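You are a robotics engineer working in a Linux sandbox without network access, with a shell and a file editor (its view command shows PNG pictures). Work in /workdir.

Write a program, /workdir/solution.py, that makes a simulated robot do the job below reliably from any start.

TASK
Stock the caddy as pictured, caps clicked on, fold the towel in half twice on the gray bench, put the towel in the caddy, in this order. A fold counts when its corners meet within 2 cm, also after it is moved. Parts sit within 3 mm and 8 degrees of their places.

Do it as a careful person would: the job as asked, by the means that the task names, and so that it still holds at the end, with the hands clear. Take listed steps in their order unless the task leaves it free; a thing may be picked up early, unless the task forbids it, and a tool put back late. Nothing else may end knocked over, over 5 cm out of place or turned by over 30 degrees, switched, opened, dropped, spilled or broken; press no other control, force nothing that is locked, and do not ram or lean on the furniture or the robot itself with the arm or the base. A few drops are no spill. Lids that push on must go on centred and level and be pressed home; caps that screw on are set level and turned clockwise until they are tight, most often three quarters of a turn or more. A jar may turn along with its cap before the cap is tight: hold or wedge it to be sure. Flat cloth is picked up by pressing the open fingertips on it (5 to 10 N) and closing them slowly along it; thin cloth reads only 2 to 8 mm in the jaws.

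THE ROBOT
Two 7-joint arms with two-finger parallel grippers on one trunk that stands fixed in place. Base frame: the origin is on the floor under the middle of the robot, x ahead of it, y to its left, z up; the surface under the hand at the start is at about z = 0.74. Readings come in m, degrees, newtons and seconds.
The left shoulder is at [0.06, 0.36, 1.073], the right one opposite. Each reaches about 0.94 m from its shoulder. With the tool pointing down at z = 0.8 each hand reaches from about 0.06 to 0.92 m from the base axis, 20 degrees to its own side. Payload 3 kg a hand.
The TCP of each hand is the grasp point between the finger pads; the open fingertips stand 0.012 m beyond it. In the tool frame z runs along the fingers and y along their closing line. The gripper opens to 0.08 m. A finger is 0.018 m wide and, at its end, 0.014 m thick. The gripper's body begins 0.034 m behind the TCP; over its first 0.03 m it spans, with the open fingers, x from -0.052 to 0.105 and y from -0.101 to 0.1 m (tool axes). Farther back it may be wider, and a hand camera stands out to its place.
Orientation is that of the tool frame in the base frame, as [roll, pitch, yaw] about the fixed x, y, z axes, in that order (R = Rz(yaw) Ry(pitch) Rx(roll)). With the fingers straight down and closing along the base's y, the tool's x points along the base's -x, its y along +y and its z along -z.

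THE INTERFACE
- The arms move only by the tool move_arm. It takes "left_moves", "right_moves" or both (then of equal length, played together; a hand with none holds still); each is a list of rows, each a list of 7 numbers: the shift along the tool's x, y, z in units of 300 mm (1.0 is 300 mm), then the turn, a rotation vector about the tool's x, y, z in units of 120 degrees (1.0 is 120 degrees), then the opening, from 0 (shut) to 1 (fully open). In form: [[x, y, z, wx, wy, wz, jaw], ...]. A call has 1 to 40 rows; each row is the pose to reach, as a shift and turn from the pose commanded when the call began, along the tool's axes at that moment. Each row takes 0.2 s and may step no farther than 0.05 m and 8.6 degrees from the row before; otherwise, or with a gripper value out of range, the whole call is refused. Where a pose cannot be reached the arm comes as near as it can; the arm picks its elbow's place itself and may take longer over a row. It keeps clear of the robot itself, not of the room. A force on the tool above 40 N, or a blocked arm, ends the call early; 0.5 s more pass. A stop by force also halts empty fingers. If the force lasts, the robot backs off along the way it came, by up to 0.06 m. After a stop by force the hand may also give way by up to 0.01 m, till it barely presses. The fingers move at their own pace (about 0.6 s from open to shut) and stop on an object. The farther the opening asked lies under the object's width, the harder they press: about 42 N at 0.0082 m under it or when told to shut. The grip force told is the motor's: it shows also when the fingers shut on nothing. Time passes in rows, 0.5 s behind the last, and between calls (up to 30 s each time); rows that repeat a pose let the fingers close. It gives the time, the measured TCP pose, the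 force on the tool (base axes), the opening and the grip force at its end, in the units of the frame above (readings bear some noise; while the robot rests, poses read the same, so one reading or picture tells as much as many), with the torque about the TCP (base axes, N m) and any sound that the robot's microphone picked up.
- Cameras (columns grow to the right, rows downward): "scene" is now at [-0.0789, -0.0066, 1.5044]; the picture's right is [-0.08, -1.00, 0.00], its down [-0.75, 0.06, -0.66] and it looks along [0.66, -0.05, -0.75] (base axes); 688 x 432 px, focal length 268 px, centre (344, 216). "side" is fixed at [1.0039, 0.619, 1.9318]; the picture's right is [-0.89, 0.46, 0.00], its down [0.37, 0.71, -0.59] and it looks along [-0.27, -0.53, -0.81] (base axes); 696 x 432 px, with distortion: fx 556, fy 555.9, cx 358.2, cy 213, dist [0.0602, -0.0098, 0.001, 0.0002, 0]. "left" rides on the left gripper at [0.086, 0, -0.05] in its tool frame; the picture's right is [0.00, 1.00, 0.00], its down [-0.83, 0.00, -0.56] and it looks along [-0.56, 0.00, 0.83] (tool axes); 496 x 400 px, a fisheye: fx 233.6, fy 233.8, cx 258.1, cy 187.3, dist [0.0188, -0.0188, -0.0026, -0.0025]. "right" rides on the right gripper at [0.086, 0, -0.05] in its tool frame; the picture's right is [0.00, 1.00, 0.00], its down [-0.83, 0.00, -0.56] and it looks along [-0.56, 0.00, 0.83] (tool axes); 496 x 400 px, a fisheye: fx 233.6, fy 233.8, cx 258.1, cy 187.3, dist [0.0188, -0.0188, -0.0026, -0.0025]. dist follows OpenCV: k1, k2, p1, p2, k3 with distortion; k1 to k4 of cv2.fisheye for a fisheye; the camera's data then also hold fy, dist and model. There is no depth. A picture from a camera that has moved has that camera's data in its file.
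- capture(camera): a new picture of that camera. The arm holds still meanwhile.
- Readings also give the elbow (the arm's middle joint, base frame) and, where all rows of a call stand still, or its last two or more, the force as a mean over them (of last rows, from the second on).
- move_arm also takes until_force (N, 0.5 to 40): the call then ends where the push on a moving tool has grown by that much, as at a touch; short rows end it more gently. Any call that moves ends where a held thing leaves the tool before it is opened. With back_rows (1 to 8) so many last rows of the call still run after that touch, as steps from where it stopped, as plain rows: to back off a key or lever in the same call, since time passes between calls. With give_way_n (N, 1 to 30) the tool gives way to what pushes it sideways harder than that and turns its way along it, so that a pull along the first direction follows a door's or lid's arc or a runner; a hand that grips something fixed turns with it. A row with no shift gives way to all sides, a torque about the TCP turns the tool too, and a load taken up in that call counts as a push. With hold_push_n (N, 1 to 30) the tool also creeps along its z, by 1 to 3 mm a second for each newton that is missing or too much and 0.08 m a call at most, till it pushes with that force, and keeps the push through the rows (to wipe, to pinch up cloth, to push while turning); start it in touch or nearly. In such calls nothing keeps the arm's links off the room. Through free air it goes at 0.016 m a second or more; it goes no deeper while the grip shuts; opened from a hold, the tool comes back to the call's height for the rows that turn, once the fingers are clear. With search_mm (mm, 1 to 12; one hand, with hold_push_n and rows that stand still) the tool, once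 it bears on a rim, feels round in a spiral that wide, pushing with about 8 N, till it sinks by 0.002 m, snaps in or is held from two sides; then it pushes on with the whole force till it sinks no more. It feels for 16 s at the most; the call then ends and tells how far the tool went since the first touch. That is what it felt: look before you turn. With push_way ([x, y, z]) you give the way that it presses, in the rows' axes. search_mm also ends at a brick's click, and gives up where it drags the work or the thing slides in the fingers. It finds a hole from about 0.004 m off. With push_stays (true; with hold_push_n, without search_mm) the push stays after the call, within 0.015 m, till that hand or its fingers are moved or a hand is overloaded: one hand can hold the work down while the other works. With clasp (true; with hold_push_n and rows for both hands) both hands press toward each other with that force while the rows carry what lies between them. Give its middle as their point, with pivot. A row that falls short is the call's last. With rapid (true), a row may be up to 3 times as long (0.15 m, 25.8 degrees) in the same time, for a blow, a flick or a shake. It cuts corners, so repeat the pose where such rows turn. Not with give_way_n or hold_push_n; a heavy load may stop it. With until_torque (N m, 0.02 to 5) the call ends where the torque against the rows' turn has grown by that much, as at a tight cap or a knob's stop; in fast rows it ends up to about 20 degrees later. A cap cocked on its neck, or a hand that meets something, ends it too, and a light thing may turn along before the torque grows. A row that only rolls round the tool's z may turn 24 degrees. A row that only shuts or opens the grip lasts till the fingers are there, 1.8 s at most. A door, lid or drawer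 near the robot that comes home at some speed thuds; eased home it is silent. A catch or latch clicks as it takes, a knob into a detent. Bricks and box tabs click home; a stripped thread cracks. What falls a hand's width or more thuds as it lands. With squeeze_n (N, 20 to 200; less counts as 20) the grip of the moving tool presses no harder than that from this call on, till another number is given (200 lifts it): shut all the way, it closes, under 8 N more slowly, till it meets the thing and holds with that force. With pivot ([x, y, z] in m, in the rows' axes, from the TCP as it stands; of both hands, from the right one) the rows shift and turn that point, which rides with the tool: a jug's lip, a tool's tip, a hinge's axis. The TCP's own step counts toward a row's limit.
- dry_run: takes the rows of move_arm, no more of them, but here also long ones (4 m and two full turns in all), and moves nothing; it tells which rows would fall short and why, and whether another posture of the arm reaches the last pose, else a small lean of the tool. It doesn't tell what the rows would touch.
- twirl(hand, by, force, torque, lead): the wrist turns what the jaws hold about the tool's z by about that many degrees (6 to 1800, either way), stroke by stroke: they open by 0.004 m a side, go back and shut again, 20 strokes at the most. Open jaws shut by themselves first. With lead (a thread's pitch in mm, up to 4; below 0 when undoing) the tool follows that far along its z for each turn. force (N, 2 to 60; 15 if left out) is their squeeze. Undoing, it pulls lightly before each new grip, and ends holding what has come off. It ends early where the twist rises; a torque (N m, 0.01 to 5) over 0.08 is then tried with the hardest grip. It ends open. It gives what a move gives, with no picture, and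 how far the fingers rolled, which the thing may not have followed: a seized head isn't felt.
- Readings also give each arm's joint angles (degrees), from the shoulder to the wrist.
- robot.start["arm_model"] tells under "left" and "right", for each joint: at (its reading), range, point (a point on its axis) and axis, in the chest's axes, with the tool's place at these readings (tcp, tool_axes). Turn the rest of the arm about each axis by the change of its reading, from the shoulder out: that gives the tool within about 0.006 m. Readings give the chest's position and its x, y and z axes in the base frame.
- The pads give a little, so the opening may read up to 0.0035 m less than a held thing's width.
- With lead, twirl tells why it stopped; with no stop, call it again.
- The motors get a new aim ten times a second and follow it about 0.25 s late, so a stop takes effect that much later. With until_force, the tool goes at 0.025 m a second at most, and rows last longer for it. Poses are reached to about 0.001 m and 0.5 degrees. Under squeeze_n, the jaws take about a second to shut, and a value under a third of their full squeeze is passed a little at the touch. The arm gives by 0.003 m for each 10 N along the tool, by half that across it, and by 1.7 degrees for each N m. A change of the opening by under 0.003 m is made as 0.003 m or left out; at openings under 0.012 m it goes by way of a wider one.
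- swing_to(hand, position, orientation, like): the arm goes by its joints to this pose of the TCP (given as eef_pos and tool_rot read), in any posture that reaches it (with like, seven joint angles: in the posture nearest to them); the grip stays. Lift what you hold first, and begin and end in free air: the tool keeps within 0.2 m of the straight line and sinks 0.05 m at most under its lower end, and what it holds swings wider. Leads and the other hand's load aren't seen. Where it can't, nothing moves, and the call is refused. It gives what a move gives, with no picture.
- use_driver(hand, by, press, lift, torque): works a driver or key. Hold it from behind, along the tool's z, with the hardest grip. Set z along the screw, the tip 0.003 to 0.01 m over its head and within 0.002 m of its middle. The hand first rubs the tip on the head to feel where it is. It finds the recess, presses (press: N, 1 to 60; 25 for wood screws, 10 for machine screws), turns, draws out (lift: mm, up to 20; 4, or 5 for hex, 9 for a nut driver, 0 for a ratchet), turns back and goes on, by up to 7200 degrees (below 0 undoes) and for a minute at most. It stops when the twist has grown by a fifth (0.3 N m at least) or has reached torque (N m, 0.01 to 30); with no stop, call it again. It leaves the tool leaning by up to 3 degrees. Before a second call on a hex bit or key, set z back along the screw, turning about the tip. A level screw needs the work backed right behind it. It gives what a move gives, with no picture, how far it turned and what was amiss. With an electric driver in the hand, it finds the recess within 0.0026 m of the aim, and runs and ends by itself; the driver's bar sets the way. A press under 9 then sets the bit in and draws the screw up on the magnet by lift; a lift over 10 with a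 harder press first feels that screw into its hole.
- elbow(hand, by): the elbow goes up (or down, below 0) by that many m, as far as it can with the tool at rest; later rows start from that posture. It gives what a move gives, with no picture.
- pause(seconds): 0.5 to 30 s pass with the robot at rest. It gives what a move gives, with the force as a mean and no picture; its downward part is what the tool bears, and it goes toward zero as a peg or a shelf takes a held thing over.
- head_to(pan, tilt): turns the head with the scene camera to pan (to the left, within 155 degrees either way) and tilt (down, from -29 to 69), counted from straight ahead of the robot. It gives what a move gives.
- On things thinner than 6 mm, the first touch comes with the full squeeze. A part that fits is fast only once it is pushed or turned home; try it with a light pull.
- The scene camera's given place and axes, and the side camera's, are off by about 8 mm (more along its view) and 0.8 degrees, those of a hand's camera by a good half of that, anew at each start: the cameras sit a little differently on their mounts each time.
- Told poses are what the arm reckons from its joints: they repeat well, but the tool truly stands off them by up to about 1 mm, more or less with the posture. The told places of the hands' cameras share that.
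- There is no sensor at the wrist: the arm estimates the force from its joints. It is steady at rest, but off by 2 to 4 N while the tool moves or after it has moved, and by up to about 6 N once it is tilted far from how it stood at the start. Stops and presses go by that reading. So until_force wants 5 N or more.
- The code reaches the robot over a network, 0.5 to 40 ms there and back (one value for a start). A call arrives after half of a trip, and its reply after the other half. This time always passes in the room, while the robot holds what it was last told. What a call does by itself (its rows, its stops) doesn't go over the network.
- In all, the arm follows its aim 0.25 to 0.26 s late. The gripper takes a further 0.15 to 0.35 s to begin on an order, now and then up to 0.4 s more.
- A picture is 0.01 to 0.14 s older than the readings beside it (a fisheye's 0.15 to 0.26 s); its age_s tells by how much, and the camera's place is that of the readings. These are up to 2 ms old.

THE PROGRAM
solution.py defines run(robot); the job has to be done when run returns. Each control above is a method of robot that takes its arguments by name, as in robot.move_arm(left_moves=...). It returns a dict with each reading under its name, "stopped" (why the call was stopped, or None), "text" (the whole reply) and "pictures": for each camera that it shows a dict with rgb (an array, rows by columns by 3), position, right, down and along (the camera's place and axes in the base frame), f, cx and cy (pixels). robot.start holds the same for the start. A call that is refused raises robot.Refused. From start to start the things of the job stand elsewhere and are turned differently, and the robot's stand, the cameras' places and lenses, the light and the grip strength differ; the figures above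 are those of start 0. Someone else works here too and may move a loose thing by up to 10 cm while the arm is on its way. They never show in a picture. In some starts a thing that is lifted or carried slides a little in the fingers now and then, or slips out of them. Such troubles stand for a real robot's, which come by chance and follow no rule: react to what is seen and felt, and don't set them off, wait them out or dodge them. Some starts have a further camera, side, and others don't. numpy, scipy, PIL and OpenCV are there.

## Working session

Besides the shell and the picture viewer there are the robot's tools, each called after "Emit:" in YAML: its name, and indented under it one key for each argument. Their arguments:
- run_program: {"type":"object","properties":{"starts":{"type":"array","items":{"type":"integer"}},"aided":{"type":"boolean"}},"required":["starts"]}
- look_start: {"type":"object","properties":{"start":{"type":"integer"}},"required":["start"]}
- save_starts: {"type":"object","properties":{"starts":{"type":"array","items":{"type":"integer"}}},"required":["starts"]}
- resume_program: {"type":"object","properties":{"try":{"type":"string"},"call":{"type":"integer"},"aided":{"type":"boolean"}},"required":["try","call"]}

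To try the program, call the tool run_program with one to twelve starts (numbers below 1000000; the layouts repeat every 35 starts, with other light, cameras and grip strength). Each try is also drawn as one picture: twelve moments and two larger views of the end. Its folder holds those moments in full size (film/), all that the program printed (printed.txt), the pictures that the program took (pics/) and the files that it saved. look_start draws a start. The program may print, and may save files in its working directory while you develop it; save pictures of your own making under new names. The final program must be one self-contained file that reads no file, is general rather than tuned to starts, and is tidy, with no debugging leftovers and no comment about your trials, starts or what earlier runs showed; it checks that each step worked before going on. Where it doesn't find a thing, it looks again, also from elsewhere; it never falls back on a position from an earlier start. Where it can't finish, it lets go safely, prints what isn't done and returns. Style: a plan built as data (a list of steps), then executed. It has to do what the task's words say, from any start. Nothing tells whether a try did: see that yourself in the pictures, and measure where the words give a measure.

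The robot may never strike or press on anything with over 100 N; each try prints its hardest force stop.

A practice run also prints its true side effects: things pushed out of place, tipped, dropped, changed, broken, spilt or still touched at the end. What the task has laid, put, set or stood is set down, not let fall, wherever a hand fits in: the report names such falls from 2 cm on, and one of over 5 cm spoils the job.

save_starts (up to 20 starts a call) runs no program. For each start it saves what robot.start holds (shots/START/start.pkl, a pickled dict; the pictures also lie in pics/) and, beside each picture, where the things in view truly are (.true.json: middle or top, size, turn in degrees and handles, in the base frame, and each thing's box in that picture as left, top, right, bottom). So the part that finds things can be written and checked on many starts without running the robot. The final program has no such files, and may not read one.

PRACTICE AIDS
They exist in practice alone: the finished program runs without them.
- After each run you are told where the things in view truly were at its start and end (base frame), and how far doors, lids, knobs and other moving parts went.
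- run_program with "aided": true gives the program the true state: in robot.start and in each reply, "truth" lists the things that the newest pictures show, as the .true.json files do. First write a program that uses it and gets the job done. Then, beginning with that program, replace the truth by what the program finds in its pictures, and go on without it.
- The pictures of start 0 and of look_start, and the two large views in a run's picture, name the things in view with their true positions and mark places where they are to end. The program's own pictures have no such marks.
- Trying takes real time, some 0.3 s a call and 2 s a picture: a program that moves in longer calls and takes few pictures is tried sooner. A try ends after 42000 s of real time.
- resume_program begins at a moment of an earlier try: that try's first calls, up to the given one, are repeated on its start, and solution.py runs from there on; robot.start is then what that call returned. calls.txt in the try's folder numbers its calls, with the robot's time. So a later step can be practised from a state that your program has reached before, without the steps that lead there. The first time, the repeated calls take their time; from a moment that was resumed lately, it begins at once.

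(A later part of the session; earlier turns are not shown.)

```bash
cd /workdir && ls -la . src dev && cat src/a_geom.py src/b_camera.py
```

```text
.:
total 56
drwxr-xr-x   8 agent agent  4096 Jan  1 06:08 .
drwxr-xr-x  22 root  root   4096 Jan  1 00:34 ..
drwxr-xr-x   2 agent agent  4096 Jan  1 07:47 dev
-rw-r--r--   1 agent agent     0 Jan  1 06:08 log.txt
drwxr-xr-x   2 agent agent  4096 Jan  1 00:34 pics
drwxr-xr-x 155 agent agent  4096 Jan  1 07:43 runs
drwxr-xr-x  42 agent agent  4096 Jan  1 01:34 shots
-rw-r--r--   1 agent agent 24083 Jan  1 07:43 solution.py
drwxr-xr-x   2 agent agent  4096 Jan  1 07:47 src
drwxr-xr-x   3 agent agent  4096 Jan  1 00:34 start0

dev:
total 5156
drwxr-xr-x 2 agent agent    4096 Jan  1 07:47 .
drwxr-xr-x 8 agent agent    4096 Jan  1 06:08 ..
-rw-r--r-- 1 agent agent 2377134 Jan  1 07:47 a.png
-rw-r--r-- 1 agent agent   31678 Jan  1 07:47 all.py
-rw-r--r-- 1 agent agent 2652822 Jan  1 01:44 b.png
-rw-r--r-- 1 agent agent    2069 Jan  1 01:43 explore_base.py
-rw-r--r-- 1 agent agent   53078 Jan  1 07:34 last_cloth_experiment.py
-rw-r--r-- 1 agent agent      33 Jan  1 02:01 lastruns.sh
-rw-r--r-- 1 agent agent    2643 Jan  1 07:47 lib.py
-rw-r--r-- 1 agent agent     591 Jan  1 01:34 listing.py
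-rw-r--r-- 1 agent agent     954 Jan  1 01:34 listing2.py
-rwxr-xr-x 1 agent agent     120 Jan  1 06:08 mk.sh
-rwxr-xr-x 1 agent agent     469 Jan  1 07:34 mk2.sh
-rw-r--r-- 1 agent agent    2461 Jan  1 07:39 mounts.pkl
-rw-r--r-- 1 agent agent    1299 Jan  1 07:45 mounts2.pkl
-rw-r--r-- 1 agent agent     708 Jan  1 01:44 sheet.py
-rw-r--r-- 1 agent agent    1502 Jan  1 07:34 spy.py
-rw-r--r-- 1 agent agent    2759 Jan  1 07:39 t_cal.py
-rw-r--r-- 1 agent agent     528 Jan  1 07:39 t_cal2.py
-rw-r--r-- 1 agent agent     526 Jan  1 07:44 t_cal3.py
-rw-r--r-- 1 agent agent     725 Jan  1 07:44 t_cal4.py
-rw-r--r-- 1 agent agent    1581 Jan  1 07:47 t_fit.py
-rw-r--r-- 1 agent agent    2175 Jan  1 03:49 t_kin.py
-rw-r--r-- 1 agent agent    1923 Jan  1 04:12 t_scan.py
-rw-r--r-- 1 agent agent     631 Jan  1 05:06 t_side.py
-rw-r--r-- 1 agent agent    8045 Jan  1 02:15 xbase.py
-rw-r--r-- 1 agent agent   41878 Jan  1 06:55 xcloth.py
-rw-r--r-- 1 agent agent    3599 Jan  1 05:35 xcore.py
-rw-r--r-- 1 agent agent     808 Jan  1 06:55 xres.py
-rw-r--r-- 1 agent agent     906 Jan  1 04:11 xshow.py
-rw-r--r-- 1 agent agent     583 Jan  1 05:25 xtop.py
-rw-r--r-- 1 agent agent     673 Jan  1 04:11 xzoom.py

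src:
total 48
drwxr-xr-x 2 agent agent  4096 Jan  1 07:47 .
drwxr-xr-x 8 agent agent  4096 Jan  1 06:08 ..
-rw-r--r-- 1 agent agent  5364 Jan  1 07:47 a_geom.py
-rw-r--r-- 1 agent agent 10576 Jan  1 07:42 b_camera.py
-rw-r--r-- 1 agent agent 10406 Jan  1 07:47 c_shapes.py
-rw-r--r-- 1 agent agent  5332 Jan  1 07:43 d_motion.py
"""Stock the caddy, fold the towel in half twice on the bench and lay it in the caddy."""
import copy
import dataclasses
import itertools

import cv2
import numpy as np
from scipy import ndimage, optimize, spatial
from scipy.spatial.transform import Rotation

X, Y, Z = np.eye(3)
HANDS = ("left", "right")
SIDE = {"left": 1, "right": -1}
BENCH = 0.74
OPEN = 0.08
PAD_Y,PAD_Z=0.0494,0.008
DEBUG=[]


# ---------------------------------------------------------------- geometry

def unit(v):
    v = np.asarray(v, float)
    return v / np.linalg.norm(v, axis=-1, keepdims=True)


def norm(v):
    return np.linalg.norm(v, axis=-1)


def level(v):
    """The horizontal unit vector along v."""
    return unit([v[0], v[1], 0.0])


def at_height(p, z):
    return np.array([p[0], p[1], z])


def turn(axis, degrees):
    return Rotation.from_rotvec(np.asarray(axis, float) * degrees, degrees=True).as_matrix()


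def heading(degrees):
    return np.array([np.cos(np.radians(degrees)), np.sin(np.radians(degrees)), 0.0])


def bearing(v):
    return np.degrees(np.arctan2(v[1], v[0]))


def wrap(degrees, period=360.0):
    return (degrees + period / 2) % period - period / 2


def pose(p, rot):
    t = np.eye(4)
    t[:3, :3], t[:3, 3] = rot, p
    return t


def shifted(t, by):
    return pose(t[:3, 3] + by, t[:3, :3])


def inverse(t):
    return pose(-t[:3, :3].T @ t[:3, 3], t[:3, :3].T)


def apply(t, points):
    return np.asarray(points) @ t[:3, :3].T + t[:3, 3]


def down(yaw=0.0, tilt=0.0):
    """Fingers down. At yaw 0 they close along y, the camera on the robot's side; tilt raises the camera."""
    return turn(Z, yaw) @ np.diag([-1.0, 1.0, -1.0]) @ turn(Y, tilt)


def angle_between(a, b):
    return np.degrees(Rotation.from_matrix(a[:3, :3].T @ b[:3, :3]).magnitude())


def blend(a, b, s):
    spin = Rotation.from_matrix(a[:3, :3].T @ b[:3, :3]).as_rotvec()
    return pose(a[:3, 3] + (b[:3, 3] - a[:3, 3]) * s, a[:3, :3] @ Rotation.from_rotvec(spin * s).as_matrix())


class Arm:
    """Kinematics of one arm, for many postures at once; angles in radians."""

    def __init__(self, start, hand):
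        model = start["arm_model"][hand]
        chest = pose(start["chest position"], np.array(start["chest axes"]).T)
        self.hand = hand
        self.zero = np.radians(model["at"])
        self.low, self.high = np.radians(model["range"]).T
        self.points = apply(chest, model["point"])
        self.axes = unit(np.array(model["axis"]) @ chest[:3, :3].T)
        self.tool = chest @ pose(model["tcp"], np.array(model["tool_axes"]).T)
        self.cross = np.array([np.cross(np.eye(3), a) for a in self.axes])
        self.base = self.points[0]

    def forward(self, q):
        """Tool rotations and places, and each joint's axis and point."""
        d = q - self.zero
        rot, pos = np.tile(np.eye(3), (len(q), 1, 1)), np.zeros((len(q), 3))
        axes, points = [], []
        for i, k in enumerate(self.cross):
            axes.append(rot @ self.axes[i])
            points.append(rot @ self.points[i] + pos)
            step = np.eye(3) + np.sin(d[:, i, None, None]) * k + (1 - np.cos(d[:, i, None, None])) * (k @ k)
            rot = rot @ step
            pos = points[-1] - rot @ self.points[i]
        return rot @ self.tool[:3, :3], rot @ self.tool[:3, 3] + pos, np.stack(axes, 1), np.stack(points, 1)

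    def seed(self, targets):
        """Elbow-up postures that face the targets, with the last joint turned to suit."""
        wrist = targets[:, :3, 3] - 0.2 * targets[:, :3, 2] - self.base
        q = np.tile(np.radians([0.0, 25, 0, 110, 0, 45, 0]), (len(targets), 1))
        q[:, 0] = np.arctan2(wrist[:, 1], wrist[:, 0]) * self.axes[0, 2]
        rot, _, axes, _ = self.forward(q)
        want, have, spin = targets[:, :3, 0], rot[:, :, 0], axes[:, 6]
        roll = np.arctan2(np.sum(np.cross(have, want) * spin, 1), np.sum(have * want, 1))
        middle = (self.low[6] + self.high[6]) / 2
        q[:, 6] = wrap(roll - middle, 2 * np.pi) + middle
        return q

    def solve(self, targets, q=None, rounds=30):
        """Elbow-up postures for the targets, and the room (degrees) each leaves to the joints' ends."""
        targets = np.asarray(targets).reshape(-1, 4, 4)
        q = self.seed(targets) if q is None else np.array(np.broadcast_to(q, (len(targets), 7)))
        for i in range(rounds + 1):
            rot, pos, axes, points = self.forward(q)
            spin = Rotation.from_matrix(targets[:, :3, :3] @ rot.transpose(0, 2, 1)).as_rotvec()
            error = np.hstack([targets[:, :3, 3] - pos, 0.3 * spin])
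            if i == rounds:
                break
            jac = np.concatenate([np.cross(axes, pos[:, None] - points), 0.3 * axes], 2).transpose(0, 2, 1)
            jt = jac.transpose(0, 2, 1)
            inv = jt @ np.linalg.inv(jac @ jt + 2e-4 * np.eye(6))
            wish = np.zeros_like(q)
            if i < rounds - 6:
                wish[:, 2] = -0.5 * q[:, 2]
            step = wish + (inv @ (error - (jac @ wish[..., None])[..., 0])[..., None])[..., 0]
            q = q + step * np.minimum(1, 0.4 / (np.abs(step).max(1, keepdims=True) + 1e-9))
        room = np.minimum(q - self.low, self.high - q)
        room[:, 3] = np.minimum(room[:, 3], q[:, 3] - np.radians(30))
        return q, np.where(norm(error) < 0.001, np.degrees(room.min(1)), -1000 * norm(error))


# ---------------------------------------------------------------- cameras

CAMERA = np.array([0.086, 0.0, -0.05])

# hue from, hue to, saturation from, saturation to
COLOURS = {"red": (-15, 15, 0.35, 1.1), "orange": (16, 32, 0.38, 1.1), "yellow": (34, 66, 0.47, 1.1),
           "green": (68, 140, 0.17, 1.1), "blue": (195, 235, 0.22, 1.1), "wood": (28, 55, 0.16, 0.5)}


def ramp(value, zero, one):
    return np.clip((value - zero) / (one - zero), 0, 1)


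def lookup(image, pixels):
    """An image's values at any array of pixel places; nothing outside of it."""
    flat = np.reshape(pixels, (-1, 2)).astype(np.float32)
    rows = np.resize(flat, (len(flat) // 512 + 1, 512, 2))
    values = cv2.remap(image, rows, None, cv2.INTER_LINEAR).reshape(-1, *image.shape[2:])[:len(flat)]
    return values.reshape(np.shape(pixels)[:-1] + image.shape[2:])


class View:
    """One white-balanced picture with the place and lens of its camera."""

    def __init__(self, picture, hand=None, tool=None, opening=None):
        self.hand, self.tool, self.opening = hand, tool, opening
        self.eye = np.array(picture["position"], float)
        u, _, vt = np.linalg.svd(np.array([picture["right"], picture["down"], picture["along"]], float))
        self.axes = u @ vt
        self.focal = np.array([picture["f"], picture.get("fy", picture["f"])])
        self.centre = np.array([picture["cx"], picture["cy"]])
        self.fisheye = picture.get("model") == "fisheye"
        self.dist = np.array(picture["dist"][:4]) if self.fisheye else np.zeros(4)
        rgb = cv2.GaussianBlur(np.asarray(picture["rgb"], np.float32) / 255, (0, 0), 0.6)
        high, low = rgb.max(2), rgb.min(2)
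        gray = rgb[(high - low < 0.2 * high) & (low > 0.27) & (high < 0.96)]
        cast = np.median(gray / gray.max(1, keepdims=True), 0) if len(gray) > 100 else np.ones(3, np.float32)
        self.rgb = np.minimum(rgb / cast, 1)
        self.maps = {}

    def corrected(self, mount):
        """The same picture from a camera shifted (m) and turned (rad) along its own axes."""
        view = copy.copy(self)
        view.eye = self.eye + mount[:3] @ self.axes
        view.axes = Rotation.from_rotvec(mount[3:]).as_matrix() @ self.axes
        view.maps = {k: v for k, v in self.maps.items() if k != "clear"}
        return view

    def bend(self, angle):
        a, k = angle * angle, self.dist
        return angle * (1 + a * (k[0] + a * (k[1] + a * (k[2] + a * k[3]))))

    def project(self, points):
        c = (np.asarray(points) - self.eye) @ self.axes.T
        r = np.maximum(np.hypot(c[..., 0], c[..., 1]), 1e-9)
        angle = np.minimum(np.arctan2(r, c[..., 2]), 1.4)
        radius = self.bend(angle) if self.fisheye else np.tan(angle)
        return c[..., :2] * (radius / r)[..., None] * self.focal + self.centre

    def rays(self, pixels):
        d = (np.asarray(pixels, float) - self.centre) / self.focal
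        r = np.maximum(norm(d), 1e-9)
        angle = np.arctan(r)
        if self.fisheye:
            table = np.linspace(0, 1.4, 400)
            angle = np.interp(r, self.bend(table), table)
        return np.concatenate([d * (np.sin(angle) / r)[..., None], np.cos(angle)[..., None]], -1) @ self.axes

    def on_plane(self, pixels, z):
        d = self.rays(pixels)
        return self.eye + d * ((z - self.eye[2]) / np.minimum(d[..., 2], -1e-3))[..., None]

    def sample(self, name, points):
        return lookup(self.map(name), self.project(points))

    def map(self, name):
        """How well each pixel fits a colour's name, from 0 to 1."""
        if name not in self.maps:
            self.maps[name] = (self.uncovered() if name == "clear" else self.likeness(name)).astype(np.float32)
        return self.maps[name]

    def likeness(self, name):
        hue, saturation, value = cv2.split(cv2.cvtColor(self.rgb, cv2.COLOR_RGB2HSV))
        if name == "light":
            return value
        if name in ("black", "white"):
            around = cv2.morphologyEx(cv2.blur(value, (3, 3)), cv2.MORPH_CLOSE, np.ones((61, 61), np.uint8))
            share = value / (cv2.blur(around, (15, 15)) + 0.01)
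            if name == "white":
                return ramp(share, 0.6, 1.0) * ramp(saturation, 0.3, 0.2)
            return ramp(share, 0.85, 0.45) * ramp(saturation * (value + 0.1), 0.17, 0.11)
        first, last, low, high = COLOURS[name]
        off = abs(wrap(hue - (first + last) / 2)) - (last - first) / 2
        return (ramp(off, 2, -2) * ramp(saturation, low - 0.06, low + 0.06) * ramp(saturation, high + 0.05, high - 0.05)
                * ramp(value, 0.06, 0.14))

    def uncovered(self):
        """1 where neither the gripper nor the lens's rim is in the picture."""
        clear = np.zeros(self.rgb.shape[:2], np.uint8)
        if self.hand is None:
            return clear + 1
        cv2.circle(clear, tuple(self.centre.astype(int).tolist()), 238, 1, -1)
        half = self.opening / 2
        links = [[(half - 0.0005, 0.009), (half + 0.015, 0.009), (half + 0.015, -0.01), (half - 0.0005, -0.01)],
                 [(half + 0.008, -0.008), (half + 0.016, -0.008), (half + 0.027, -0.024), (half + 0.027, -0.04),
                  (half + 0.01, -0.04)]]
        solids = [[(x, s * y, z) for x in (-0.0095, 0.0095) for y, z in link] for link in links for s in (-1, 1)]
        solids += [[(x, y + dy, -0.0335) for x in (-0.1, 0.0) for dy in (0, 0.02)] + [(0.02, y + dy, z)
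                   for dy in (0, 0.02) for z in (-0.036, -0.1)] for y in np.arange(-0.14, 0.14, 0.02)]
        for solid in solids:
            corners = self.project(apply(self.tool, solid)).round().astype(np.int32)
            cv2.fillConvexPoly(clear, cv2.convexHull(corners), 0)
        return cv2.erode(clear, np.ones((3, 3), np.uint8), borderValue=0)

    def edges(self, colour, pixels, normals, reach, covered=False):
        """How far out along each normal the colour ends, and how sure that is."""
        steps = np.arange(-reach - 2, reach + 2.01, 0.5)
        lines = pixels[:, None] + normals[:, None] * steps[:, None]
        rgb, own = lookup(self.rgb, lines), lookup(self.map(colour), lines)
        jump = norm(rgb[:, 6:-2] - rgb[:, 2:-6])
        fall = np.clip(own[:, :-8] - own[:, 8:], 0, 1)
        if not covered:
            clear = lookup(self.map("clear"), lines) > 0.9
            fall = fall * clear[:, :-8] * clear[:, 8:]
        steps = steps[4:-4]
        best = np.argmax(np.sqrt(jump) * fall * (1 - 0.4 * (steps / reach) ** 2), 1)
        each = np.arange(len(pixels))
        near = abs(steps - steps[best, None]) <= 1.5
        peak = (jump * near).max(1, keepdims=True)
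        share = np.maximum(jump - 0.7 * peak, 0) * near + 1e-9 * near
        return share @ steps / share.sum(1), ramp(peak[:, 0], 0.02, 0.08) * ramp(fall[each, best], 0.05, 0.4)

    def outline(self, colour, least=400):
        """Pixels and outward normals along the free rim of the colour's largest patch."""
        mask = cv2.morphologyEx((self.map(colour) > 0.5).astype(np.uint8), cv2.MORPH_OPEN, np.ones((3, 3), np.uint8))
        rims = [r for r in cv2.findContours(mask, cv2.RETR_EXTERNAL, cv2.CHAIN_APPROX_NONE)[0]
                if cv2.contourArea(r) > least]
        if not rims:
            return np.zeros((0, 2)), np.zeros((0, 2))
        rim = ndimage.gaussian_filter1d(max(rims, key=cv2.contourArea)[:, 0].astype(float), 2, 0, mode="wrap")
        along = unit(np.roll(rim, -2, 0) - np.roll(rim, 2, 0) + 1e-9)
        normals = along[:, ::-1] * [-1, 1]
        offset, sure = self.edges(colour, rim, normals, 3)
        free = (sure > 0.5) & (lookup(self.map("clear"), rim + 5 * normals) > 0.9)
        return (rim + normals * offset[:, None])[free], normals[free]


# ---------------------------------------------------------------- the hand cameras' mounts

# Edges of the open finger pads in the tool frame, and the ways that lead off the pads.
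PAD_EDGES = np.array([(0.009, s * y, z) for s in (-1, 1) for y, z in
                      [(PAD_Y, z) for z in np.linspace(-0.005, 0.005, 9)] +
                      [(y, PAD_Z) for y in np.linspace(0.0425, 0.047, 6)]])
PAD_WAYS = np.array([way for s in (-1, 1) for way in [s * Y] * 9 + [Z] * 6])


def calibrate(views):
    """The error of a hand camera's mount, from its own open fingers and the flat towel's rim in several views."""
    fingers = views[0].corrected(np.zeros(6))
    fingers.rgb = np.mean([v.rgb / v.rgb.mean() / 2 for v in views], 0)
    fingers.maps = {"pad": -np.log(fingers.rgb.mean(2) + 0.02)}
    pads, ways = apply(fingers.tool, PAD_EDGES), PAD_WAYS @ fingers.tool[:3, :3].T
    shifts = np.mgrid[-12:12.1, -12:12.1, -25:25.1].reshape(3, -1).T / 1000
    seen = pads - (shifts @ fingers.axes)[:, None]
    contrast = np.clip(fingers.sample("pad", seen - 0.001 * ways) - fingers.sample("pad", seen + 0.001 * ways), -1, 0.8)
    mount = np.r_[shifts[np.argmax(contrast.sum(1))], 0, 0, 0]
    rims = [(v, *v.outline("orange")) for v in views]
    rims = [rim for rim in rims if len(rim[1]) > 50]

    def on_bench(mount, out=0.0):
        return [v.corrected(mount).on_plane(px + out * n, BENCH + 0.002)[:, :2] for v, px, n in rims]

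    for limit in (0.012, 0.005, 0.003):
        view = fingers.corrected(mount)
        pixels = view.project(pads)
        normals = unit(view.project(pads + 0.001 * ways) - pixels)
        offset, sure = view.edges("pad", pixels, normals, 4, covered=True)
        marks = pixels + normals * offset[:, None]
        places = on_bench(mount)
        across = [unit(ndimage.gaussian_filter1d(p, 3, 0, order=1)[:, ::-1] + 1e-12) * [1, -1] for p in places]
        scales = [abs(np.sum((q - p) * a, 1)) for p, q, a in zip(places, on_bench(mount, 1.0), across)]
        pairs = []
        for i, j in itertools.permutations(range(len(rims)), 2):
            gap, k = spatial.cKDTree(places[j]).query(places[i])
            alike = np.nonzero((gap < limit) & (np.sum(across[i] * across[j][k], 1) > 0.9))[0][::3]
            pairs.append((i, j, alike, k[alike]))

        def errors(mount):
            now = on_bench(mount)
            rim = [np.sum((now[i][a] - now[j][b]) * across[j][b], 1) / np.hypot(scales[i][a], scales[j][b])
                   for i, j, a, b in pairs]
            own = np.sum((fingers.corrected(mount).project(pads) - marks) * normals, 1) * sure
            return np.concatenate(rim + [np.tile(own, 20), mount / 0.01])

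        mount = optimize.least_squares(errors, mount, loss="soft_l1", f_scale=0.5, x_scale=0.001).x
    DEBUG.append((np.median(abs(errors(mount))),sure.mean()))
    return mount
```

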